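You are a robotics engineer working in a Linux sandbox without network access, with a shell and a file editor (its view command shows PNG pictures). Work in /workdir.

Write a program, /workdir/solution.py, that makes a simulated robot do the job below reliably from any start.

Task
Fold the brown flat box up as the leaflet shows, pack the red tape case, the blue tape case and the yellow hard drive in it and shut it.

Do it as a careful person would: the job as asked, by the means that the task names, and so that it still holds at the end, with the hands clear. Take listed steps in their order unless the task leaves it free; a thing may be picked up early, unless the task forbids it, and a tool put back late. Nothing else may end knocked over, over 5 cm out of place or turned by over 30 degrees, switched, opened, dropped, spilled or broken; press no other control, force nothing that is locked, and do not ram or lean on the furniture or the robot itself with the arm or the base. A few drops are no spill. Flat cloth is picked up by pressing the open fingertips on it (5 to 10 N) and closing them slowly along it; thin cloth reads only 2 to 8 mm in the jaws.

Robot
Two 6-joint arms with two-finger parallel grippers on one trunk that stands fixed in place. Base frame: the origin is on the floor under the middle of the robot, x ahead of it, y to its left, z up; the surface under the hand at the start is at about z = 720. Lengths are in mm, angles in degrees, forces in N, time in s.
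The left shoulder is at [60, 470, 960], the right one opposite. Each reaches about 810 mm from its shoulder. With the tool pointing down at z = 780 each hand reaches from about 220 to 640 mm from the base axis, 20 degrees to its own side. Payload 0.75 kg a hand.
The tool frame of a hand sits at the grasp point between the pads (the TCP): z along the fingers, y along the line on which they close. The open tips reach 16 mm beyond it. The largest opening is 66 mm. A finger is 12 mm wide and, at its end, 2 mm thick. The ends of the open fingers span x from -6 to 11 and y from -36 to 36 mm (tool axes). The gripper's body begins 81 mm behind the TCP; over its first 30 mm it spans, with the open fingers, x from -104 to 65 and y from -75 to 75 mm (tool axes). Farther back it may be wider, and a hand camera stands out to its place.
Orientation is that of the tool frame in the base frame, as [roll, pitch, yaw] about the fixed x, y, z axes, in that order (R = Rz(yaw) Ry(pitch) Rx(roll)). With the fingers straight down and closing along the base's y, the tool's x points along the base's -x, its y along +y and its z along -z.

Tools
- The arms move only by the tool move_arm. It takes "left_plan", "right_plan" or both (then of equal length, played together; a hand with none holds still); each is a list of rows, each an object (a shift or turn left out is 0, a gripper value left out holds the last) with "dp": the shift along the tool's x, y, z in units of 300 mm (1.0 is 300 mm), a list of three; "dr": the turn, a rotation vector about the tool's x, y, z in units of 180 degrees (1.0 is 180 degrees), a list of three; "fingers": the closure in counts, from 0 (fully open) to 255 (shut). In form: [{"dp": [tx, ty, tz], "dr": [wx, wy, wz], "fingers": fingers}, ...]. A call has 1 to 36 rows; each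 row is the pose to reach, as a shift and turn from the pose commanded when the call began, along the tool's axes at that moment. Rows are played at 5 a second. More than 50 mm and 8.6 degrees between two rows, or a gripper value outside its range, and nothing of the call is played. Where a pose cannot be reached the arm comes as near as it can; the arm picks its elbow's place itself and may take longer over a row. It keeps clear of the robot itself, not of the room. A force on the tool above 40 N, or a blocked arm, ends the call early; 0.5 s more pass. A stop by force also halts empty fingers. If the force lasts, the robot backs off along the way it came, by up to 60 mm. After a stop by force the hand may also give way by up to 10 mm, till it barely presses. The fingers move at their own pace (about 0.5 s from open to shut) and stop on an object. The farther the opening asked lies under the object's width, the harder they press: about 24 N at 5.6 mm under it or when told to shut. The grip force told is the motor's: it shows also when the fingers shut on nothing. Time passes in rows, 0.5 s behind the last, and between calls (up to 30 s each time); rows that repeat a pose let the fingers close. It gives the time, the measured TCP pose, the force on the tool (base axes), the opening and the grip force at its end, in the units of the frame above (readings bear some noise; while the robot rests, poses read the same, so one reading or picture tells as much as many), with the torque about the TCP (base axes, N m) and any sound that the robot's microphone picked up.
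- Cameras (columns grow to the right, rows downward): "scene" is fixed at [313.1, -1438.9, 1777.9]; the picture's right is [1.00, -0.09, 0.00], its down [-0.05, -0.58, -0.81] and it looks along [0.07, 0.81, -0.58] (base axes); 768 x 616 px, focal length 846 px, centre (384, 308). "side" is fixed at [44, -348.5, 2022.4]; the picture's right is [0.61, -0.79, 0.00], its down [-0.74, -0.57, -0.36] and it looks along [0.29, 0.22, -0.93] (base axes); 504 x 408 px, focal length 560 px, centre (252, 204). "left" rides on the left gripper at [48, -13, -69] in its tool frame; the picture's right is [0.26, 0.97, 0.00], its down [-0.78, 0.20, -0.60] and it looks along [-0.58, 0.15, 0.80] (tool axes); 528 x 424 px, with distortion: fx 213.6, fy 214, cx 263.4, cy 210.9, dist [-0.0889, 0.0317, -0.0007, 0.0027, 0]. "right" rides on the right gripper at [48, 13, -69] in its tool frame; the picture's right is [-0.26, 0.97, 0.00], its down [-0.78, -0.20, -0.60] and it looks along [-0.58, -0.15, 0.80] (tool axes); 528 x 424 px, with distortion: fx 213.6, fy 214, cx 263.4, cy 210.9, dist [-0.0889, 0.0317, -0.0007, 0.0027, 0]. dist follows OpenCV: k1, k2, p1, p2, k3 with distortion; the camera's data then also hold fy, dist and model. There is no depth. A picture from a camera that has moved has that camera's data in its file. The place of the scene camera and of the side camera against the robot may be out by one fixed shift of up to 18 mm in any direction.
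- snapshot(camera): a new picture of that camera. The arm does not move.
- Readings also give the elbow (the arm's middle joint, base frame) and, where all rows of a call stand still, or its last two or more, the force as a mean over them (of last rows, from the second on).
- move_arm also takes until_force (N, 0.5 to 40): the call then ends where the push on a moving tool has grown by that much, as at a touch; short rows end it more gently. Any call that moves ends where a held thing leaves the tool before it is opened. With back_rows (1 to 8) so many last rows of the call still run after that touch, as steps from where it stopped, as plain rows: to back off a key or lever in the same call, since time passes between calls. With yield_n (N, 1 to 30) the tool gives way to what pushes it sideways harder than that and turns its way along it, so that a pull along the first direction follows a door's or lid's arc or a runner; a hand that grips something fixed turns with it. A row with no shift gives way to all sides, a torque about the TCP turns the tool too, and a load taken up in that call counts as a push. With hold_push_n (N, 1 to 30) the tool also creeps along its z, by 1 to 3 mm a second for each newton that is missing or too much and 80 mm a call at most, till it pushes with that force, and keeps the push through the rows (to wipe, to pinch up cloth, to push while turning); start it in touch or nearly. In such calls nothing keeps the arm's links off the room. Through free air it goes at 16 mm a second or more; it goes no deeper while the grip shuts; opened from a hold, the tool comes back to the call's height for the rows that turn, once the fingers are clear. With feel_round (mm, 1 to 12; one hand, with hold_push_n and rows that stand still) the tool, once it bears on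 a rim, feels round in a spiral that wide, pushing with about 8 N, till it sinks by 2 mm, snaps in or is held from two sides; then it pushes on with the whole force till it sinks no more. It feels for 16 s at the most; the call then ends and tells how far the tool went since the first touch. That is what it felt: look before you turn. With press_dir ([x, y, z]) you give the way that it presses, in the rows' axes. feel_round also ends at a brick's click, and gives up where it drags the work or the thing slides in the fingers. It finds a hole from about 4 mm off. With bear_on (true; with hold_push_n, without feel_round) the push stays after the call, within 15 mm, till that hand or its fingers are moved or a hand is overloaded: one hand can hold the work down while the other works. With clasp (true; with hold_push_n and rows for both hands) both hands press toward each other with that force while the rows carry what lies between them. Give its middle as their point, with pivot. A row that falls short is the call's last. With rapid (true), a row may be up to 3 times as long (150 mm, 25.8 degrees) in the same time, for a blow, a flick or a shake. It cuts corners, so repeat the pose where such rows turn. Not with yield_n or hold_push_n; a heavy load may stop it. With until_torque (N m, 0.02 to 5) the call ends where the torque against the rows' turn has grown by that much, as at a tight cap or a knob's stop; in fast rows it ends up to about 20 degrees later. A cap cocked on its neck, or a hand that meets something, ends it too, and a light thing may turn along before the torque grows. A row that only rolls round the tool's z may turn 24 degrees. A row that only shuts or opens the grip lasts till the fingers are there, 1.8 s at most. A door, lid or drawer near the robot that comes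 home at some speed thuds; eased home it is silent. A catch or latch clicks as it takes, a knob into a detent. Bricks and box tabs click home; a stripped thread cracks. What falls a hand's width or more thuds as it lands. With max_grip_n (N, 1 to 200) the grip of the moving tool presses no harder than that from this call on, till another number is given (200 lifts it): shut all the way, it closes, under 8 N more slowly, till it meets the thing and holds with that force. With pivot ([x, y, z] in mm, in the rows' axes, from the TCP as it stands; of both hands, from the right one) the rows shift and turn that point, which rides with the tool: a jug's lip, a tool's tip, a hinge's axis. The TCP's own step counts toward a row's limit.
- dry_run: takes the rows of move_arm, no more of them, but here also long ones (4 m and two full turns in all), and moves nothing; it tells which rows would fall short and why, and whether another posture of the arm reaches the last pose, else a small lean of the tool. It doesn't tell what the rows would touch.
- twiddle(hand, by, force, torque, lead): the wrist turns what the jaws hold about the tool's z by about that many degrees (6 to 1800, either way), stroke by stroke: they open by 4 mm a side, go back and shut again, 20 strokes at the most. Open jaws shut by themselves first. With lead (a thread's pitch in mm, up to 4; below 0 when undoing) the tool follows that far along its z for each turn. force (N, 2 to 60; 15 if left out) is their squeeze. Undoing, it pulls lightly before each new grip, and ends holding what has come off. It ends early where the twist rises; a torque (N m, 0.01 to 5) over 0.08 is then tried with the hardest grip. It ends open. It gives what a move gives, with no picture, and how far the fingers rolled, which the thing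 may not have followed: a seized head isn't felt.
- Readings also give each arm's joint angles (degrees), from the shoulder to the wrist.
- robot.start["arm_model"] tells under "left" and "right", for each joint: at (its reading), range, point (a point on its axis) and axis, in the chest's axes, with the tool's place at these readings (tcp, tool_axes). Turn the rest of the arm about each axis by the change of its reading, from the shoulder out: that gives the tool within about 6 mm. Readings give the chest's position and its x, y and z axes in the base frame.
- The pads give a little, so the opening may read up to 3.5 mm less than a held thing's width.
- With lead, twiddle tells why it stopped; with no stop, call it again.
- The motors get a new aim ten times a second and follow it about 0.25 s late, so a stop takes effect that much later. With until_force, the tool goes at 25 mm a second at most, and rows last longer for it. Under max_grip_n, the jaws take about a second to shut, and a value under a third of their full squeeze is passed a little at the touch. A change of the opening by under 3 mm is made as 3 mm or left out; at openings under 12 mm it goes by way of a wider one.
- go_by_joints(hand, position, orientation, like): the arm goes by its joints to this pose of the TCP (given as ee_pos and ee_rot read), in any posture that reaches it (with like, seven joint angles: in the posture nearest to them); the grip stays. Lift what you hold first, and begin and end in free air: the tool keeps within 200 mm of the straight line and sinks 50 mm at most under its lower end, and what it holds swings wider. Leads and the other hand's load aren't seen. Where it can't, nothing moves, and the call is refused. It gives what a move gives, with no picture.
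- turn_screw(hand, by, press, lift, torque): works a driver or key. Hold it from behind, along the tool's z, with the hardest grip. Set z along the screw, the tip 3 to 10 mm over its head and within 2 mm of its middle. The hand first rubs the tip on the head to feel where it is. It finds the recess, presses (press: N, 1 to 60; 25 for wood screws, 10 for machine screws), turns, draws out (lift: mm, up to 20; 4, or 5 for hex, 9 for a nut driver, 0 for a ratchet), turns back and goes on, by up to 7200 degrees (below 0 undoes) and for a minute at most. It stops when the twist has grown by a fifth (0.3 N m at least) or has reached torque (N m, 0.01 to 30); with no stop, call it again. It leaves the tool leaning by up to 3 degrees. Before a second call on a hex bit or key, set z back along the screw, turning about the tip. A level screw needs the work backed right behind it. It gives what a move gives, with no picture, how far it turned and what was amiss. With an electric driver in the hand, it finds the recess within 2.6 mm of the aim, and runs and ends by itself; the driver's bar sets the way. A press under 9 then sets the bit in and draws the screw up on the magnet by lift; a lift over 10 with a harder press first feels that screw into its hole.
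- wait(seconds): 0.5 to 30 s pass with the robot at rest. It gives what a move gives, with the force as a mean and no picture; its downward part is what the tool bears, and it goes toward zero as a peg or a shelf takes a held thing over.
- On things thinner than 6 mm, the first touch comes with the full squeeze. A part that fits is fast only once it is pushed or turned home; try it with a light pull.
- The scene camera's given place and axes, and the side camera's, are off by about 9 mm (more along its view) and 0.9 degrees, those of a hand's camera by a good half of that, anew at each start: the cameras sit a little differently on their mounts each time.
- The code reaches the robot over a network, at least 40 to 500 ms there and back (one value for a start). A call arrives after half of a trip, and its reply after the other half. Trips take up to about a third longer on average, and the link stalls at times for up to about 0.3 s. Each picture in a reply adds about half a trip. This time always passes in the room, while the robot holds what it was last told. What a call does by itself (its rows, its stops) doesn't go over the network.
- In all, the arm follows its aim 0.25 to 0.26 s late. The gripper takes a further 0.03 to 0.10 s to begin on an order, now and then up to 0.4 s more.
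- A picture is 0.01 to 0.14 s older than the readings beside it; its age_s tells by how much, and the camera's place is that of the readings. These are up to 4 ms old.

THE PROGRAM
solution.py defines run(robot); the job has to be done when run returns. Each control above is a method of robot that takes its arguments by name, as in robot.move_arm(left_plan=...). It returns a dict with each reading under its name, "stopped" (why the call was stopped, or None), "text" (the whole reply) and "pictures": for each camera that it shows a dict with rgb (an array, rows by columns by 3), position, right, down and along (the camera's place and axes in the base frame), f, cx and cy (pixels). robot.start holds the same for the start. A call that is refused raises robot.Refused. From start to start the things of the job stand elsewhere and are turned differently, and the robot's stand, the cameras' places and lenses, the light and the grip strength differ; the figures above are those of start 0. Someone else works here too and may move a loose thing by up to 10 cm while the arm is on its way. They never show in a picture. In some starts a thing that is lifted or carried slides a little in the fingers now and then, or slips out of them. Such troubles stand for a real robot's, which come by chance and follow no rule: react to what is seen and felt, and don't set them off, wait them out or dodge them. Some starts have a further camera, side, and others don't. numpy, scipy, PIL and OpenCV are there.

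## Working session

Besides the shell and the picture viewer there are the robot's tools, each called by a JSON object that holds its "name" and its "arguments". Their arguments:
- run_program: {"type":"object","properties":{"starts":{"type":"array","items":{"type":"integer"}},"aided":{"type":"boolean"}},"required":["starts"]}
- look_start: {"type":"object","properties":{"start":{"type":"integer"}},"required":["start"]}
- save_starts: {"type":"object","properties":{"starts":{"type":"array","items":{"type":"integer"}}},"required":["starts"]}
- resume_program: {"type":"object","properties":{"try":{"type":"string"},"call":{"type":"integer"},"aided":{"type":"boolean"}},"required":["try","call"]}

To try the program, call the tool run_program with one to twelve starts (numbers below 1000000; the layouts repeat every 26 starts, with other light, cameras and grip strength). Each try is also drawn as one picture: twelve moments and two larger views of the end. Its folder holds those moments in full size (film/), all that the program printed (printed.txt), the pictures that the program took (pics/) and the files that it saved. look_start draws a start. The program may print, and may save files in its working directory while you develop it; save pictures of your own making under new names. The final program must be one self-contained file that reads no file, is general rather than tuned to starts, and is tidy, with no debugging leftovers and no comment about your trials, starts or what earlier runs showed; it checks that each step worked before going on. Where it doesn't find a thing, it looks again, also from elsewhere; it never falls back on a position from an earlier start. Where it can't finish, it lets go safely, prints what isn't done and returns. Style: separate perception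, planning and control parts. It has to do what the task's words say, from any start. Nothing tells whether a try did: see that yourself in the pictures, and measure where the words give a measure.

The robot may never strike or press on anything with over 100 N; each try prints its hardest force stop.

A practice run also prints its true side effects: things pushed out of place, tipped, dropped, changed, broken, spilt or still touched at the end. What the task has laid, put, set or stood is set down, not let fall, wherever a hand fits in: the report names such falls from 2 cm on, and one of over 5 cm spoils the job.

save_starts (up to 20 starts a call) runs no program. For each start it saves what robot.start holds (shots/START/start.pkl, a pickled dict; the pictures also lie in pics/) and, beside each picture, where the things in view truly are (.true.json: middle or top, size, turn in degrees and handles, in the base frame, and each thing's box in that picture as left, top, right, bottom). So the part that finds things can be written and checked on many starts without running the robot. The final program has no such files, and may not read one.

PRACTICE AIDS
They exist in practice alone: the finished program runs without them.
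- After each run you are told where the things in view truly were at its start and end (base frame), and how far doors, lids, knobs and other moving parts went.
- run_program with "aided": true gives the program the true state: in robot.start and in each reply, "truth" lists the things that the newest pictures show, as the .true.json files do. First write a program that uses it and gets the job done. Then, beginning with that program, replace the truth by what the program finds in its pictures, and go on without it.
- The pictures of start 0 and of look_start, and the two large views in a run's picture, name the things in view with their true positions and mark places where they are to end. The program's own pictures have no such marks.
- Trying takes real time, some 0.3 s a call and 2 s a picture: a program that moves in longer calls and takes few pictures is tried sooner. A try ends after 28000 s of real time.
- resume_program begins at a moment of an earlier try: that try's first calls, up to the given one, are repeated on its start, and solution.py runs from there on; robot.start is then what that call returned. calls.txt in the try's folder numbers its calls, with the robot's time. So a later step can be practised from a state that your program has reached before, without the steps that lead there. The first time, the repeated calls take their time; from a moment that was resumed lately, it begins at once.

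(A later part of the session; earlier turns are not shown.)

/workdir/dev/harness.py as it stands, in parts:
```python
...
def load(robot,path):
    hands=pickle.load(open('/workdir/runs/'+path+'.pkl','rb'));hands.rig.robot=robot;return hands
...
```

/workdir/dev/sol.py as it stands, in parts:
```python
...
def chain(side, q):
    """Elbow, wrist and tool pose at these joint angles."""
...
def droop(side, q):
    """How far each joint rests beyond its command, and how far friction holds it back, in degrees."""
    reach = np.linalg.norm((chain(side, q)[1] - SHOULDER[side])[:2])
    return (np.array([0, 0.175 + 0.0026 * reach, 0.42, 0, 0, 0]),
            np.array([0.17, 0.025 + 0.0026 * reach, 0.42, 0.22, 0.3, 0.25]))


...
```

```bash
cd /workdir/dev; cat > fit5.py <<'E'
from harness import *
np.set_printoptions(precision=2)
D=[d for d in pickle.load(open('../runs/027_start17/data.pkl','rb')) if 'q0' in d and d['tag'] in('free','press')]
def levers(q):
    def pts(q):
        e,w,T=chain('right',q);return np.array([e[2],w[2],T[2,3]])
    return -np.array([pts(q+d)-pts(q) for d in np.eye(6)*1e-3])*1e3*57.3/1e3   # joint x point (m)
Lv=np.array([levers(d['q']) for d in D]);E=np.array([d['cmd']-d['q'] for d in D]);DQ=np.array([d['q']-d['q0'] for d in D]);TAU=-np.array([d['tau'] for d in D]);P=np.array([d['tag']=='press' for d in D])
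for j in range(6):
    m=np.abs(DQ[:,j])>.8;s=np.sign(DQ[:,j]);fr=m&~P
    phi=(TAU[fr,j]*s[fr]).mean();tau=np.where(P,TAU[:,j]-phi*s,0)
    print('joint',j,'n',fr.sum(),(m&P).sum(),'phi %.2f sd %.2f'%(phi,(TAU[fr,j]-phi*s[fr]).std()),'old err sd free',np.array([d['q'][j]-d['aim'][j] for d in D])[fr].std().round(2))
    def model(x,full):
        K,f0,c=x[:3];g=Lv[:,j]@x[3:6]*K**0
        return -g+tau/K+s*(f0+c*np.abs(g-tau/K))
    r=least_squares(lambda x:np.r_[(model(x,1)-E[:,j])[m],.02*x[3:]],[4,.4,.3,.5,.5,.5],loss='soft_l1',f_scale=.3);res=model(r.x,1)-E[:,j]
    print('   K f0 c',r.x[:3],'g',r.x[3:],'res free %.2f press %.2f'%(res[fr].std(),res[m&P].std()),'grange',np.percentile(Lv[:,j]@r.x[3:6],[5,50,95]),'taurange',np.percentile(tau[P],[5,50,95]))
E
python3 fit5.py
```

```text
joint 0 n 61 61 phi 0.09 sd 0.30 old err sd free 0.06
   K f0 c [17.18  0.2   0.79] g [0. 0. 0.] res free 0.05 press 0.09 grange [0. 0. 0.] taurange [-0.63  0.05  0.63]
joint 1 n 91 60 phi 0.18 sd 0.59 old err sd free 0.15
   K f0 c [3.53 0.88 0.31] g [1.84 1.38 0.63] res free 0.30 press 0.36 grange [1.18 1.46 1.59] taurange [2.44 6.15 8.6 ]
joint 2 n 70 63 phi 1.44 sd 0.41 old err sd free 0.29
   K f0 c [ 5.84  0.55 -0.05] g [ 0.    2.39 -0.77] res free 0.24 press 0.21 grange [0.28 0.39 0.47] taurange [1.22 2.79 4.96]
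joint 3 n 77 62 phi 0.02 sd 0.12 old err sd free 0.32
   K f0 c [ 1.11  0.34 -0.22] g [0.   0.   5.44] res free 0.24 press 0.30 grange [-0.29 -0.05  0.26] taurange [-0.87 -0.13  0.67]
joint 4 n 93 64 phi -0.59 sd 0.61 old err sd free 0.27
   K f0 c [ 3.25  0.38 -0.  ] g [-0.    0.    1.76] res free 0.25 press 0.30 grange [-0.13 -0.02  0.08] taurange [-2.26 -0.3   1.37]
joint 5 n 81 61 phi -0.01 sd 0.02 old err sd free 0.26
   K f0 c [0.34 0.25 0.04] g [0. 0. 0.] res free 0.26 press 0.29 grange [0. 0. 0.] taurange [-0.09 -0.01  0.1 ]
```

```bash
cd /workdir/dev; cat >> fit5.py <<'E'
j=1;m=(np.abs(DQ[:,j])>.8)&P;s=np.sign(DQ[:,j]);dr=np.array([droop('right',d['q']) for d in D])[:,:,j];tau=TAU[:,j]-.18*s
y=E[:,j]+dr[:,0]
for cols,name in (([tau,s*dr[:,1],s*tau],'a'),([tau,s*dr[:,1],s*tau,s*0+1],'b'),([tau,s,s*0+1],'c'),([tau,s*dr[:,1]],'d')):
    A=np.array(cols).T[m];x=np.linalg.lstsq(A,y[m],rcond=None)[0];print(name,x,(A@x-y[m]).std())
want=np.array([d['load'][1]*5.2 for d in D])
for sg in(1,-1):
    k=m&(s==sg);print(sg,np.polyfit(want[k],tau[k],1),np.c_[want,tau,y][k][np.argsort(want[k])][::3].T)
j=2;m=(np.abs(DQ[:,j])>.8)&P;s=np.sign(DQ[:,j]);tau=TAU[:,j]-1.44*s;want=np.array([d['load'][2]*4.6 for d in D])
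for sg in(1,-1):
    k=m&(s==sg);print(sg,np.polyfit(want[k],tau[k],1),np.c_[want,tau][k][np.argsort(want[k])][::3].T)
E
python3 fit5.py | tail -14
```

```text
a [ 0.3   0.96 -0.05] 0.286031448089017
b [ 0.33  0.93 -0.04 -0.2 ] 0.2812546543353207
c [ 0.33  0.92 -0.18] 0.28699581267490276
d [0.3  0.74] 0.29755412800043496
1 [0.73 0.37] [[ 5.63  5.76  6.33  9.32  9.48  9.85 10.04 10.66 10.8  12.51]
 [ 3.87  3.81  5.38  8.28  7.91  7.19  8.17  7.89  8.54  8.39]
 [ 2.34  2.16  2.7   3.68  3.12  3.2   3.28  3.28  3.27  3.74]]
-1 [ 0.63 -0.75] [[ 5.66  5.76  6.35  9.37  9.59 10.02 10.31 10.73 11.26 12.52]
 [ 2.38  2.39  4.19  5.04  4.52  4.89  6.09  5.26  5.88  7.63]
 [-0.35 -0.46  0.05  0.22  0.25  0.7   0.65  0.64  0.98  1.21]]
1 [ 0.86 -1.21] [[2.61 2.85 3.17 3.68 4.2  4.33 4.77 4.98 5.27 5.63 6.37]
 [2.49 0.01 0.81 2.46 2.81 2.27 1.95 2.45 4.02 4.45 5.01]]
-1 [ 0.8  -0.07] [[2.41 2.6  3.08 3.46 3.57 3.75 4.32 4.61 4.84 5.72]
 [1.31 1.34 2.03 2.44 2.3  3.29 4.65 2.9  4.14 3.55]]
```

```bash
cd /workdir; ls; ls src dev; wc -l src/* dev/*.py
```

```text
dev
pics
runs
shots
solution.py
src
start0
viz
dev:
__pycache__
box.py
build.py
calib.py
cam.py
clear.py
ctl.py
e1.py
e2.py
e3.py
e4.py
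e5.py
e6.py
emu.py
exp.py
f1.py
f2.py
fit0.pkl
fit0.py
fit1.py
fit2.py
fit3.py
fit4.py
fit5.py
harness.py
kin.py
last.sh
layouts.py
mont.py
see.py
skills.py
sol.py
t_find.py
t_leaf.py
t_ortho.py
t_sag.py
t_vary.py

src:
00_head.py
10_geometry.py
20_arms.py
30_box.py
50_motions.py
55_choice.py
60_control.py
70_hands.py
80_fold.py
    23 src/00_head.py
   131 src/10_geometry.py
   118 src/20_arms.py
   102 src/30_box.py
   236 src/50_motions.py
   168 src/55_choice.py
   173 src/60_control.py
   132 src/70_hands.py
   154 src/80_fold.py
    52 dev/box.py
     5 dev/build.py
    63 dev/calib.py
    19 dev/cam.py
    27 dev/clear.py
   101 dev/ctl.py
    11 dev/e1.py
    31 dev/e2.py
    26 dev/e3.py
    44 dev/e4.py
    32 dev/e5.py
    23 dev/e6.py
   125 dev/emu.py
    75 dev/exp.py
     8 dev/f1.py
    24 dev/f2.py
    66 dev/fit0.py
    36 dev/fit1.py
    16 dev/fit2.py
    15 dev/fit3.py
    30 dev/fit4.py
    27 dev/fit5.py
    74 dev/harness.py
    61 dev/kin.py
    15 dev/layouts.py
    11 dev/mont.py
    55 dev/see.py
    49 dev/skills.py
  1251 dev/sol.py
    15 dev/t_find.py
    24 dev/t_leaf.py
    12 dev/t_ortho.py
    20 dev/t_sag.py
     9 dev/t_vary.py
  3689 total
```

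```bash
cd /workdir; cat src/00_head.py src/10_geometry.py src/20_arms.py src/30_box.py
```

```text
"""Folds a flat mailer box up, packs three things in it and shuts it, with two soft arms.

The file has five parts: models (geometry, arms, box), perception, planning, control, and the job.
Lengths are in mm, angles in degrees, forces in N.
"""
import itertools
from dataclasses import dataclass, field, replace
from typing import NamedTuple

import cv2
import numpy as np
from scipy.ndimage import map_coordinates
from scipy.optimize import least_squares
from scipy.spatial import cKDTree
from scipy.spatial.transform import Rotation


class Mishap(Exception):
    """A step did not go as planned; it may be tried again after a fresh look."""


class Stuck(Exception):
    """The job cannot go on."""
# ======================================================================================================
# Models: geometry
# ======================================================================================================

TABLE = 720.0
UP = np.array([0.0, 0.0, 1.0])


def sin(angle):
    return np.sin(np.radians(angle))


def cos(angle):
    return np.cos(np.radians(angle))


def atan2(y, x):
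    return np.degrees(np.arctan2(y, x))


def wrap(angle, period=360.0):
    return (angle + period / 2) % period - period / 2


def heading(angle):
    return np.array([cos(angle), sin(angle)])


def unit(v):
    return np.asarray(v, float) / np.linalg.norm(v)


def rx(a):
    c, s = cos(a), sin(a)
    return np.array([[1, 0, 0], [0, c, -s], [0, s, c]])


def ry(a):
    c, s = cos(a), sin(a)
    return np.array([[c, 0, s], [0, 1, 0], [-s, 0, c]])


def rz(a):
    c, s = cos(a), sin(a)
    return np.array([[c, -s, 0], [s, c, 0], [0, 0, 1]])


def rotvec(R):
    return np.degrees(Rotation.from_matrix(R).as_rotvec())


def from_rotvec(v):
    return cv2.Rodrigues(np.radians(np.asarray(v, float)))[0]


def axes(z, y):
    """The rotation with this z axis and a y axis as near as can be to y."""
    z = unit(z)
    y = unit(y - z * (z @ y))
    return np.column_stack([np.cross(y, z), y, z])


def pose(p=(0, 0, 0), R=None):
    T = np.eye(4)
    T[:3, 3] = p
    if R is not None:
        T[:3, :3] = R
    return T


def inv(T):
    return pose(-T[:3, :3].T @ T[:3, 3], T[:3, :3].T)


def apply(T, points):
    return np.asarray(points, float) @ T[:3, :3].T + T[:3, 3]


def shift_of(x):
    """The pose for six numbers: a shift and a rotation vector."""
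    return pose(x[:3], from_rotvec(x[3:6]))


def numbers_of(T):
    return np.concatenate([T[:3, 3], rotvec(T[:3, :3])])


def blend(A, B, t):
    return pose(A[:3, 3] + (B[:3, 3] - A[:3, 3]) * t, A[:3, :3] @ from_rotvec(rotvec(A[:3, :3].T @ B[:3, :3]) * t))


def apart(A, B):
    """Distance and angle between two poses."""
    cosine = (np.sum(A[:3, :3] * B[:3, :3]) - 1) / 2
    return np.linalg.norm(A[:3, 3] - B[:3, 3]), np.degrees(np.arccos(np.clip(cosine, -1, 1)))


def raised(T, height):
    return pose(UP * height) @ T


def lying(place, z=TABLE):
    """The pose of something that lies level at a place (x, y, yaw)."""
    return pose([place[0], place[1], z], rz(place[2]))


def place_of(T):
    return np.array([T[0, 3], T[1, 3], atan2(T[1, 0], T[0, 0])])


def grid(xs, ys, zs):
    return np.array(list(itertools.product(xs, ys, zs)), float)


def inside(polygon, points):
    x, y = points[..., 0], points[..., 1]
    hit = np.zeros(x.shape, bool)
    for (x0, y0), (x1, y1) in zip(polygon, np.roll(polygon, -1, 0)):
        if y0 != y1:
            hit ^= ((y0 > y) != (y1 > y)) & (x < x0 + (y - y0) * (x1 - x0) / (y1 - y0))
    return hit


class Block(NamedTuple):
    """A cuboid: the pose of its middle and its half sizes."""
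    pose: np.ndarray
    half: np.ndarray

    def distance(self, points):
        d = np.abs((points - self.pose[:3, 3]) @ self.pose[:3, :3]) - self.half
        return np.linalg.norm(np.maximum(d, 0), axis=-1) + np.minimum(d.max(-1), 0)
# ======================================================================================================
# Models: the arms
# ======================================================================================================

SIDES = ("left", "right")
OTHER = {"left": "right", "right": "left"}
MIRROR = {"left": -1.0, "right": 1.0}
SHOULDER = {side: np.array([60.0, -470.0 * MIRROR[side], 960.0]) for side in SIDES}
UPPER_ARM = np.array([60.0, 0.0, 300.0])
FOREARM, HAND = 300.0, 199.8
JOINT_RANGE = np.array([[-175, 175], [-104, 70], [2, 178], [-175, 175], [-105, 126], [-175, 175]], float)
STAND = Block(pose([-30, 0, 800]), np.array([212.0, 660.0, 32.0]))
OPEN = 66.0
TIP = np.array([2.5, 0.0, 16.0])        # midway between the fingertips, in the tool frame
DOWN = np.diag([-1.0, 1.0, -1.0])


def chain(side, q):
    """Elbow, wrist and tool pose at these joint angles."""
    m = MIRROR[side]
    R = rz(m * q[0]) @ ry(q[1])
    elbow = SHOULDER[side] + R @ UPPER_ARM
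    R = R @ ry(q[2])
    wrist = elbow + R[:, 2] * FOREARM
    R = R @ rz(m * q[3]) @ ry(q[4]) @ rz(m * q[5])
    return elbow, wrist, pose(wrist + R[:, 2] * HAND, R)


def tool_pose(side, q):
    return chain(side, q)[2]


def joints_for(side, T, near=None):
    """Joint angles for a tool pose, with the elbow up and the wrist nearest to 'near'; None out of reach."""
    m = MIRROR[side]
    wrist = T[:3, 3] - T[:3, 2] * HAND - SHOULDER[side]
    upper, crook = np.linalg.norm(UPPER_ARM), atan2(UPPER_ARM[0], UPPER_ARM[2])
    c = (wrist @ wrist - upper ** 2 - FOREARM ** 2) / (2 * upper * FOREARM)
    if abs(c) > 1:
        return None
    bend = np.degrees(np.arccos(c))
    q1 = atan2(wrist[1], wrist[0])
    q2 = atan2(np.hypot(wrist[0], wrist[1]), wrist[2]) - atan2(FOREARM * sin(bend), upper + FOREARM * c) - crook
    q3 = bend + crook
    M = (rz(q1) @ ry(q2 + q3)).T @ T[:3, :3]
    q4, q5, q6 = atan2(M[1, 2], M[0, 2]), np.degrees(np.arccos(np.clip(M[2, 2], -1, 1))), atan2(M[2, 1], -M[2, 0])
    q = np.array([m * q1, q2, q3, m * q4, q5, m * q6])
    if near is None:
        return q
    flipped = q * [1, 1, 1, 1, -1, 1] + [0, 0, 0, 180, 0, 180]
    return near + min((wrap(q - near), wrap(flipped - near)), key=lambda step: np.abs(step).sum())


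def jacobian(side, q, point):
    """How far a point of the tool moves for a degree of each joint."""
    here = apply(tool_pose(side, q), point)
    return np.array([apply(tool_pose(side, q + step), point) - here for step in np.eye(6) * 1e-3]).T * 1e3


def tips_at(point, R):
    """The tool pose that has the middle between its fingertips at this point."""
    return pose(np.asarray(point, float) - R @ TIP, R)


def finger_outline(back):
    """Extent of a finger so far behind its tip: from and to along x, inner and outer face along y."""
    depths = [0, 66, 72, 88]
    return (np.interp(back, depths, [-3.5, -27, -19, -19]), np.interp(back, depths, [8.5, 29, 19, 19]),
            0.078 * back, min(1.6 + 0.42 * back, 26.0))


def _finger_skin():
    points = []
    for back in (0, 10, 22, 36, 52, 66, 88):
        low, high, inner, outer = finger_outline(back)
        points.append(grid((low, high), (inner, outer), [TIP[2] - back]))
    return np.vstack(points)


def _palm_skin(side):
    camera = grid((-13, 13), (-13, 13), (-10, 12)) + [52, 13 * MIRROR[side], -76]
    return np.vstack([grid((-20, 20), np.linspace(-75, 75, 7), (-73, -100)), grid((-40, 28), (-24, 24), (-90, -135)),
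                      grid((-65, -85, -105), (-23, 0, 23), (-100, -140)), grid([-116], (-23, 23), (-112, -125)),
                      grid((-28, 28), (-28, 28), (-165, -200, -225)), camera])


FINGER_SKIN = _finger_skin()
PALM_SKIN = {side: _palm_skin(side) for side in SIDES}
LINK_RADIUS = 38.0


class ArmShape(NamedTuple):
    """Points on the skin of the fingers and of the palm, and points along the middle of the links."""
    fingers: np.ndarray
    palm: np.ndarray
    links: np.ndarray

    @classmethod
    def at(cls, side, q, gap):
        elbow, wrist, T = chain(side, q)
        finger = FINGER_SKIN + [0, gap / 2, 0]
        links = np.vstack([np.linspace(SHOULDER[side], elbow, 7)[2:], np.linspace(elbow, wrist, 9)[1:]])
        return cls(apply(T, np.vstack([finger, finger * [1, -1, 1]])), apply(T, PALM_SKIN[side]), links)

    @classmethod
    def joined(cls, shapes):
        return cls(*(np.vstack(part) for part in zip(*shapes)))

    @property
    def hand(self):
        return np.vstack([self.fingers, self.palm])

    def distance_to_block(self, block):
        return min(block.distance(self.hand).min(), block.distance(self.links).min() - LINK_RADIUS)

    def distance_to_arm(self, other):
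        parts = lambda shape: ((shape.hand, 2.0), (shape.links, LINK_RADIUS))
        return min(cKDTree(a).query(b)[0].min() - ra - rb for a, ra in parts(self) for b, rb in parts(other))
# ======================================================================================================
# Models: the box and the scene
# ======================================================================================================

CARD = 3.0


class Panel(NamedTuple):
    """A panel of the blank, in the box's frame: origin under the floor's middle, y toward the lid."""
    parent: str
    hinge: tuple            # a point of its crease
    axis: tuple             # folding up turns it about this direction
    outline: np.ndarray     # anticlockwise, as it lies in the flat blank


def _panels():
    mirrored = lambda half: [(-x, y) for x, y in reversed(half)]
    whole = lambda half: np.array(half + mirrored(half), float)
    panels = {
        "floor": Panel("", (0, 0), (1, 0), whole([(101.5, -76.5), (101.5, 76.5)])),
        "front": Panel("floor", (0, -76.5), (-1, 0), whole([(102.8, -119.4), (102.8, -76.5)])),
        "top": Panel("front", (0, -119.4), (-1, 0), whole([(99.1, -126.3), (99.5, -119.4)])),
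        "inner": Panel("top", (0, -126.3), (-1, 0), whole([(39.5, -167), (40, -169.9), (73, -169.9), (73.5, -167),
                                                           (96.3, -167), (99.1, -126.3)])),
        "back": Panel("floor", (0, 76.5), (1, 0), whole([(102.8, 76.5), (102.8, 119.6)])),
        "lid": Panel("back", (0, 119.6), (1, 0), whole([(97, 119.6), (97, 262.5)])),
        "tuck": Panel("lid", (0, 262.5), (1, 0), whole([(92.5, 262.5), (81, 299.2)])),
    }
    side = [(101.5, -73.2), (145, -73.2), (145, 73.2), (101.5, 73.2)]
    front_ear = [(105, -73.2), (105, -128.7), (132.8, -128.7), (143.1, -109), (143.1, -73.2)]
    back_ear = [(105, 73.2), (143.1, 73.2), (143.1, 104.7), (133.2, 124.7), (105, 124.7)]
    wing = [(97, 125.5), (104.5, 127.6), (111.2, 131.8), (117.6, 138.6), (123.3, 147.1), (128.4, 156),
            (132.6, 165.6), (132.6, 244.1), (97, 257.8)]
    for sign, name in ((1, "right"), (-1, "left")):
        own = lambda half: np.array(half if sign > 0 else mirrored(half), float)
        panels[name + " side"] = Panel("floor", (sign * 101.5, 0), (0, -sign), own(side))
        panels[name + " front ear"] = Panel(name + " side", (0, -73.2), (-1, 0), own(front_ear))
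        panels[name + " back ear"] = Panel(name + " side", (0, 73.2), (1, 0), own(back_ear))
        panels[name + " wing"] = Panel("lid", (sign * 97, 0), (0, -sign), own(wing))
    return panels


PANELS = _panels()
CREASES = [name for name in PANELS if name != "floor"]
EARS = [name for name in PANELS if name.endswith("ear")]
WALL = 44.5                 # height of the standing walls


def crease_frame(name, along=0.0):
    """A frame under a crease of the flat blank: x out over the flap, y along the crease, z up."""
    panel = PANELS[name]
    y = -np.array([*panel.axis, 0.0])
    return pose(np.array([*panel.hinge, 0.0]) + np.abs(y) * along, np.column_stack([np.cross(y, UP), y, UP]))


def flap_length(name):
    frame = crease_frame(name)
    return ((PANELS[name].outline - frame[:2, 3]) @ frame[:2, 0]).max()


def panel_poses(angles):
    """For each panel, the move that takes it from the flat blank to where it is folded."""
    poses = {"floor": np.eye(4)}
    for name in CREASES:
        panel = PANELS[name]
        point = np.array([*panel.hinge, CARD / 2])
        R = from_rotvec(np.array([*panel.axis, 0.0]) * angles[name])
        poses[name] = poses[panel.parent] @ pose(point - R @ point, R)
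    return poses


ITEM_SIZES = {"red tape case": (79.0, 54.0, 16.0), "blue tape case": (79.0, 54.0, 16.0),
              "yellow hard drive": (90.0, 48.0, 16.0)}
BOARD_SIZE = np.array([140.0, 260.0, 12.0])


def item_block(name, foot):
    """The block of an item, from the pose of the middle of its underside."""
    half = np.array(ITEM_SIZES[name]) / 2
    return Block(foot @ pose(UP * half[2]), half)


@dataclass
class Scene:
    """What is known of the things on the table."""
    box: np.ndarray = field(default_factory=lambda: np.eye(4))
    angles: dict = field(default_factory=lambda: dict.fromkeys(CREASES, 0.0))
    items: dict = field(default_factory=dict)       # name: pose of the middle of its underside
    packed: list = field(default_factory=list)
    bystanders: dict = field(default_factory=dict)  # name: block of something that has to stay where it is

    def panel_blocks(self):
        blocks = {}
        for name, T in panel_poses(self.angles).items():
            low, high = PANELS[name].outline.min(0), PANELS[name].outline.max(0)
            blocks[name] = Block(self.box @ T @ pose([*(low + high) / 2, CARD / 2]),
                                 np.array([*(high - low) / 2, CARD / 2]))
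        return blocks

    def obstacles(self, but=None):
        loose = [item_block(name, T) for name, T in self.items.items() if name not in self.packed and name != but]
        return [*self.bystanders.values(), *loose]
```

```bash
cd /workdir; cat src/50_motions.py src/55_choice.py
```

```text
# ======================================================================================================
# Planning: the motions of the hands, in the frame of the thing they work on
# ======================================================================================================

NO_PUSH = np.zeros(3)
HOVER = 55.0


class Key(NamedTuple):
    """A moment of a motion: the tool's pose, its opening, and the force that the tip at tool y = 'at' exerts."""
    pose: np.ndarray
    gap: float
    push: np.ndarray = NO_PUSH
    at: float = 0.0

    def moved(self, T):
        return self._replace(pose=T @ self.pose, push=T[:3, :3] @ self.push)

    def above(self, height):
        return self._replace(pose=raised(self.pose, height), push=NO_PUSH)

    def pressing(self, force):
        return self._replace(push=-UP * force)

    def toward(self, other, t):
        return Key(blend(self.pose, other.pose, t), *(a + (b - a) * t for a, b in zip(self[1:], other[1:])))


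class Plan(NamedTuple):
    """One way to do a step: the hand, the keys it passes (the first is where it hovers), and what made them."""
    side: str
    keys: list
    cost: float = 0.0
    style: object = None


class Jaws(NamedTuple):
    """Open jaws across a crease. Points are (out, up) from the crease; a positive tilt leans the hand inward."""
    crease: np.ndarray
    flip: int
    lean: float

    def inner_at(self, point, tilt, gap, push=(0, 0)):
        across = np.array([cos(tilt), 0, sin(tilt)])
        middle = np.array([point[0], 0, point[1] + 6 * abs(sin(self.lean))]) + across * gap / 2
        R = axes([sin(tilt), 0, -cos(tilt)], across * self.flip) @ ry(self.lean * self.flip)
        return Key(tips_at(middle, R), gap, np.array([push[0], 0.0, push[1]]), -self.flip * gap / 2).moved(self.crease)

    def outer_at(self, point, tilt, gap, push=(0, 0)):
        return self.inner_at(np.subtract(point, gap * heading(tilt)), tilt, gap, push)._replace(at=self.flip * gap / 2)

    def between(self, inner, outer, press=0.0):
        span = np.subtract(outer, inner)
        return self.inner_at(inner, atan2(span[1], span[0]), np.linalg.norm(span), (0, -press))


def jaw_styles(crease, alongs, leans=(0, 15, -15)):
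    """The ways to set jaws across a crease, each with its cost; the first place along it is the best."""
    for along, flip, lean in itertools.product(alongs, (1, -1), leans):
        yield Jaws(crease_frame(crease, along), flip, lean), abs(along - alongs[0]) / 15 + abs(lean) / 3


def on_flap(radius, angle):
    """A point of a flap's outer face."""
    return np.array([0, CARD / 2]) + radius * heading(angle) + CARD / 2 * heading(angle - 90)


# ---- one flap, one hand: the inner fingertip holds the box down and the outer one turns the flap

PRESS = 22.0
FLAT = 10.0         # up to this angle a flap's edge has to be pinched at the very tip
MOST_TILT = 49.0
FLAP_PLACES = {"side": (0, 30, -30), "wing": (205,), "tuck": (0, 40, -40)}


def flap_start(jaws, length, rest):
    """Jaws round a flap: one tip inside the crease, the other at the table beyond the flap's edge."""
    outer = on_flap(length, rest)[0] + 5
    return jaws.between((max(outer - (62 if rest <= FLAT else 64), -length), CARD), (outer, 0 if rest <= FLAT else 2))


def flap_roll(jaws, length, rest, gap, end):
    """The hand rolls about the inner tip and closes, so that the flap's edge keeps its place on the outer finger.

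    'gap' is the opening at which that finger meets the edge. Gives the keys of the roll by the flap's angle.
    """
    inner = np.array([on_flap(length, rest)[0] - gap, CARD])
    first, end = length * sin(rest) - 2 * (rest > FLAT), min(end, 46 if rest <= FLAT else 180)
    keys, tilt = {}, 0.0
    for angle in np.linspace(rest, end, int((end - rest) / 5) + 2):
        span = on_flap(length, angle) - inner
        depth = np.interp(angle, [rest, rest + 50], [first, min(first, -0.75 * inner[0], 0.35 * length)])
        sticking = atan2(span[1], span[0]) - np.degrees(np.arcsin(min(depth / np.linalg.norm(span), 1)))
        if sticking > MOST_TILT and angle < 108:
            break
        tilt = min(max(sticking, tilt), MOST_TILT) if keys else sticking
        gap, normal = span @ heading(tilt) - 0.078 * (span @ heading(tilt + 90)), heading(angle - 90)
        if angle - tilt > 80:
            gap = max(gap, (on_flap(0, angle) - inner) @ normal / (heading(tilt) @ normal))
        keys[angle] = jaws.inner_at(inner, tilt, gap, (0, -PRESS))
    return keys


def flap_release(jaws, tool, gap):
    """From a tool pose and opening, the jaws open and right themselves while the inner tip holds the box.

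    A fingertip that is lifted off at a steep slant takes the card along.
    """
    inner, outer = apply(inv(jaws.crease) @ tool, TIP + np.outer([-1, 1], [0, jaws.flip * max(gap, 1) / 2, 0]))
    tilt, steps = atan2(*(outer - inner)[[2, 0]]), np.linspace(0, 1, int(OPEN - gap) // 7 + 3)
    return [jaws.inner_at((inner[0], CARD), np.interp(t, [0.4, 1], [tilt, min(tilt, 28)]), gap + (OPEN - gap) * t, (0, -13))
            for t in steps]


def flap_plans(name, rest, end):
    length = flap_length(name)
    for jaws, cost in jaw_styles(name, FLAP_PLACES[name.split()[-1]]):
        start = flap_start(jaws, length, rest)
        roll = list(flap_roll(jaws, length, rest, start.gap - 5, end).values())
        free = flap_release(jaws, roll[-1].pose, roll[-1].gap)[-1]
        keys = [start.above(HOVER), start, *roll[::-5][::-1], free.above(HOVER)]
        yield from (Plan(side, keys, cost, jaws) for side in SIDES)


# ---- shut fingers as a stick: to hold the box down, to drag it, to turn the ears in

def stick_styles(tilts, spins=(0, 90, 180, 270), bearings=range(0, 360, 45)):
    """Orientations of a shut hand that leans by a tilt toward a bearing, each with its cost."""
    for tilt in tilts:
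        for bearing, spin in itertools.product(bearings if tilt else (0, 45), spins):
            yield rz(bearing) @ ry(tilt) @ DOWN @ rz(spin), tilt / 10


def stick_on(point, R):
    """A shut hand whose tip just touches this point of a level face."""
    return Key(tips_at(np.asarray(point, float) + UP * 6 * abs(R[2, 0]), R), 0.0)


def hold_plans(side, points, tilts=(0, 20, 35)):
    for rank, point in enumerate(points):
        for R, cost in stick_styles(tilts):
            key = stick_on(point, R)
            yield Plan(side, [key.above(HOVER + 15), key], cost + rank)


def ear_way(name, R, angles):
    """A stick's way round an ear's crease, from outside the side wall into the box."""
    across, along = -1 if "left" in name else 1, -1 if "front" in name else 1
    corner, slant = np.array([101.5 * across, 73.2 * along, 40]), R[:, 2] / -R[2, 2]
    return [Key(tips_at(corner + 41 * np.array([-across * sin(a), along * cos(a), 0]) + 18 * slant, R), 0.0)
            for a in angles]


def ear_start(rest):
    return min(rest - 45, -10)


def ear_plans(name, rest, side):
    for R, cost in stick_styles((0, 15, 28)):
        keys = ear_way(name, R, np.linspace(ear_start(rest), 135, 5))
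        yield Plan(side, [keys[0].above(HOVER)] + keys + [keys[2].above(HOVER)], cost, R)


# ---- the front: wall, wall top and inner wall roll over the ears

FRONT_TILT = -30.0


def on_inner_wall(front, top, radius, out=CARD / 2):
    """A point of the inner wall's outer face; 'top' is the bend of both creases of the wall top together."""
    return (np.array([0, CARD / 2]) + 42.9 * heading(front) + 6.9 * heading(front + top / 2)
            + radius * heading(front + top) + out * heading(front + top - 90))


def front_first_stroke(jaws):
    """The lower tip pushes against the edge of the flat inner wall and carries it up."""
    key = lambda point, push=(0, 0): jaws.outer_at(point, FRONT_TILT, OPEN, push)
    edge = lambda top, off=0.0: on_inner_wall(0, top, 39.7 + off, 0.7)
    return ([key(edge(0, 8)), key(edge(0, 8), (0, -4)), key(edge(0), (-12, -3))]
            + [key(edge(a), -9 * heading(a) + (1 + a / 22) * heading(a + 90)) for a in range(10, 71, 10)]
            + [key(edge(50, 1), -6 * heading(50)), key(edge(30, 1), -3 * heading(30)), key(edge(25, 15)),
               key((102, 7))])


def front_second_stroke(jaws):
    """The lower tip gets under the raised inner wall and bends it over, so that the wall top keeps its creases."""
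    key = lambda point, push=(0, 0): jaws.outer_at(point, FRONT_TILT, OPEN, push)
    bends = ((5, 45), (12, 65), (18, 85), (20, 105), (20, 125))
    return ([key((102, 7)), key((84, 9))]
            + [key(on_inner_wall(f, a, 33), (2 + a / 25) * heading(f + a + 90)) for f, a in bends]
            + [key((45, 50), (-3, 0)), key((80, 45)), key((80, 7))])


def front_roll(jaws):
    """The lower tip raises the front wall, and the upper one rolls the inner wall over it."""
    keys = [jaws.outer_at((80, 7), FRONT_TILT, OPEN), jaws.outer_at((58, 2.5), FRONT_TILT, OPEN),
            jaws.outer_at((45, 2.5), FRONT_TILT, OPEN, (-3, 0))]
    for front, tilt in ((30, -33), (50, -40), (70, -48), (92, -55)):
        keys.append(jaws.outer_at(on_flap(38, front), tilt, OPEN, (2.2 + front / 10) * heading(front + 90)))
    for top, tilt, push in ((70, -55, (-11, 0)), (90, -48, (-10, -8)), (110, -40, (-8, -11)), (130, -32, (-6, -13)),
                            (155, -25, (-4, -13))):
        point = on_inner_wall(90, top, 22)
        keys.append(jaws.inner_at(point, tilt, (0.5 - point[0]) / cos(tilt), push)._replace(at=0.0))
    return keys


def front_squeeze(jaws):
    """Upright jaws astride the rolled front; closing them brings the inner wall home."""
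    return [jaws.inner_at((-45, 12), 3, 56)] + [jaws.inner_at((2 - gap, 6 + gap / 9), 3, gap)
                                                for gap in np.linspace(56, 6, 8)[1:]]


def front_plans(side):
    for jaws, cost in jaw_styles("front", (25, 0, -25)):
        keys = front_first_stroke(jaws)[:10:4] + front_second_stroke(jaws)[6:7] + front_roll(jaws)[2::2]
        yield Plan(side, [keys[0].above(HOVER + 15)] + keys, cost, jaws)


def squeeze_plans(side, alongs):
    for jaws, cost in jaw_styles("front", alongs, (0, 15, -15, 28, -28)):
        keys = front_squeeze(jaws)
        yield Plan(side, [keys[0].above(HOVER + 15), keys[0], keys[-1]], cost, jaws)


# ---- a standing wall as a handle

def wall_grip(jaws, angle):
    return jaws.outer_at(on_flap(24, angle) + 11 * heading(angle - 90), angle - 90, 25)


def wall_grip_plans(scene):
    for name in ("right side", "left side"):
        if scene.angles[name] > 65:
            for jaws, cost in jaw_styles(name, (0, 35, -35), (0, 20, -20)):
                key = wall_grip(jaws, scene.angles[name])
                yield from (Plan(side, [key.above(HOVER), key], cost) for side in SIDES)
# ======================================================================================================
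# Planning: choosing among motions, finding a place for the box, routes through the air
# ======================================================================================================

COMFORT = 15.0      # more room than this is no better
PARK = {side: pose([300, -400 * MIRROR[side], 1000], DOWN) for side in SIDES}


class Choice(NamedTuple):
    plan: Plan
    room: float         # the least margin to any limit; below zero the plan cannot be used
    score: float
    joints: list
    shape: ArmShape


def joint_way(side, poses):
    """The joint angles along some tool poses, without a jump of the wrist; None if one is out of reach."""
    way = []
    for T in poses:
        q = joints_for(side, T, way[-1] if way else None)
        if q is None:
            return None
        if not way and abs(q[3]) > 100:
            q = wrap(q * [1, 1, 1, 1, -1, 1] + [0, 0, 0, 180, 0, 180])
        way.append(q)
    return np.array(way)


def joint_room(way):
    """The margin to the joints' ends, to a stretched elbow and to a straight wrist."""
    ends = min((way - JOINT_RANGE[:, 0]).min(), (JOINT_RANGE[:, 1] - way).min())
    wrist = (way[:, 4] * np.sign(way[0, 4])).min()
    return min(2 * (ends - 6), way[:, 2].min() - 34, wrist - 12)


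def air_room(shape, scene, but=None):
    """The margin of an arm to the robot's stand and to the things beside the box."""
    return min([shape.distance_to_block(STAND) - 15] + [shape.distance_to_block(b) - 6 for b in scene.obstacles(but)])


def rate(plan, scene, frame, but=None):
    way = joint_way(plan.side, [frame @ key.pose for key in plan.keys])
    room = -50.0 if way is None else joint_room(way)
    if room < 0:
        return Choice(plan, room, room - 100, None, None)
    shape = ArmShape.joined([ArmShape.at(plan.side, q, key.gap) for q, key in zip(way, plan.keys)])
    room = min(room, air_room(shape, scene, but), 2 * (shape.palm[:, 2].min() - TABLE - 8))
    return Choice(plan, room, min(room, COMFORT) - plan.cost - 100 * (room < 0), way, shape)


def ranked(plans, scene, frame=None, but=None, keep=1):
    """The best few of some plans, whose keys are in this frame (else in the box's)."""
    frame, best = scene.box if frame is None else frame, []
    for plan in sorted(plans, key=lambda plan: plan.cost):
        if len(best) == keep and best[-1].score >= COMFORT - plan.cost:
            break
        best = sorted(best + [rate(plan, scene, frame, but)], key=lambda choice: -choice.score)[:keep]
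    return best


def beside(choice, other):
    """The same choice, rated also by its margin to the other arm's shape."""
    room = min(choice.room, choice.shape.distance_to_arm(other) - 18)
    return choice._replace(room=room, score=min(room, COMFORT) - choice.plan.cost - 100 * (room < 0))


class Step(NamedTuple):
    """The plans for the working hand and, if one is needed, for the hand that holds the box meanwhile."""
    work: list
    hold: list = ()

    def choose(self, scene):
        """The best work and hold, and the room they leave; the hold is None in a step for one hand."""
        works = ranked(self.work, scene, keep=12 if self.hold else 1)
        if not self.hold or works[0].room < 0:
            return works[0], None, works[0].room
        holds = ranked(self.hold, scene, keep=24)
        if holds[0].room < 0:
            return works[0], holds[0], holds[0].room
        best = None
        pairs = [(w, h) for w in works for h in holds if min(w.room, h.room) >= 0]
        for work, hold in sorted(pairs, key=lambda pair: -pair[0].score - pair[1].score):
            if best and best[0].score + best[1].score >= work.score + hold.score:
                break
            work = beside(work, hold.shape)
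            if not best or work.score + hold.score > best[0].score + best[1].score:
                best = work, hold
        return *best, min(best[0].room, best[1].room)


def box_room(scene, place):
    """The margin of the box, were it at this place, to the table's edge and to the things round it."""
    poses = panel_poses(scene.angles)
    rim = [apply(poses[name], np.column_stack([points, np.zeros(len(points))]))
           for name, panel in PANELS.items()
           for points in [np.linspace(panel.outline, np.roll(panel.outline, -1, 0), 5).reshape(-1, 2)]]
    points = apply(lying(place), np.vstack(rim))
    return min([points[:, 0].min() - 195] + [block.distance(points).min() for block in scene.obstacles()])


def places_for_box(scene, turns):
    """Places to which the box can be slid in a straight line, the nearest first, each with its cost."""
    here = place_of(scene.box)
    needed = min(box_room(scene, here) - 2, 14.0)
    shifts = grid(range(-180, 121, 20), range(-140, 261, 20), turns)
    costs = np.linalg.norm(shifts * [1, 1, 2.5], axis=1) / 25
    for i in np.argsort(costs)[1:]:
        place = here + shifts[i]
        if 320 < place[0] < 520 and abs(wrap(place[2] - 180)) < 40 and all(
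                box_room(scene, here + shifts[i] * t) > needed for t in (1, 0.66, 0.33)):
            yield place, costs[i]


def route(side, start, goal, gap, scene, other, but=None):
    """Joint angles to pass on the way from start to goal, keeping clear of all things; the last is the goal."""
    panels = list(scene.panel_blocks().values())

    def room_at(q):
        shape = ArmShape.at(side, q, gap)
        return min(air_room(shape, scene, but), shape.distance_to_arm(other) - 15, shape.hand[:, 2].min() - TABLE - 12,
                   min(block.distance(shape.hand).min() for block in panels) - 8)

    def room_along(way):
        legs = [np.linspace(a, b, int(np.abs((b - a) / [3, 3, 3, 8, 8, 12]).max()) + 3)[1:-1]
                for a, b in zip([start] + way, way)]
        return min(room_at(q) for q in [*np.vstack(legs), *way[:-1]])

    def lifted(q, height):
        over = joints_for(side, raised(tool_pose(side, q), height), q)
        return q - [0, height / 8, 0, 0, 0, 0] if over is None or joint_room(over[None]) < -5 else over

    ways = [[goal]]
    for height in (60, 140):
        ways += [[lifted(start, height), goal], [lifted(goal, height), goal],
                 [lifted(start, height), lifted(goal, height), goal]]
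    ways.append([lifted(start, 100), joints_for(side, PARK[side]), lifted(goal, 100), goal])
    enough, rated = min(room_at(start), room_at(goal), 10.0) - 3, []
    for way in ways:
        rated.append((room_along(way), way))
        if rated[-1][0] >= enough:
            return way
    room, way = max(rated, key=lambda pair: pair[0])
    if room < min(enough, -5):
        raise Mishap(f"no free way for the {side} hand")
    return way


def better_place(scene, steps, handle, turns):
    """A place for the box with more room for these steps, within reach of the hand that slides it; or None."""
    def room_at(box, needed):
        there, least = replace(scene, box=box), COMFORT
        for step in steps:
            least = min(least, step.choose(there)[2])
            if least <= needed:
                break
        return least

    best, best_score = None, room_at(scene.box, -np.inf)
    best_score += 2 if best_score >= 0 else -30
    for place, cost in places_for_box(scene, turns):
        if COMFORT - 3 - cost <= best_score:
            break
        if rate(handle, replace(scene, box=lying(place)), lying(place)).room >= 0:
            room = min(room_at(lying(place), max(best_score + cost, 0)), COMFORT - 3)
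            if room > 0 and room - cost > best_score:
                best, best_score = place, room - cost
    return best
```

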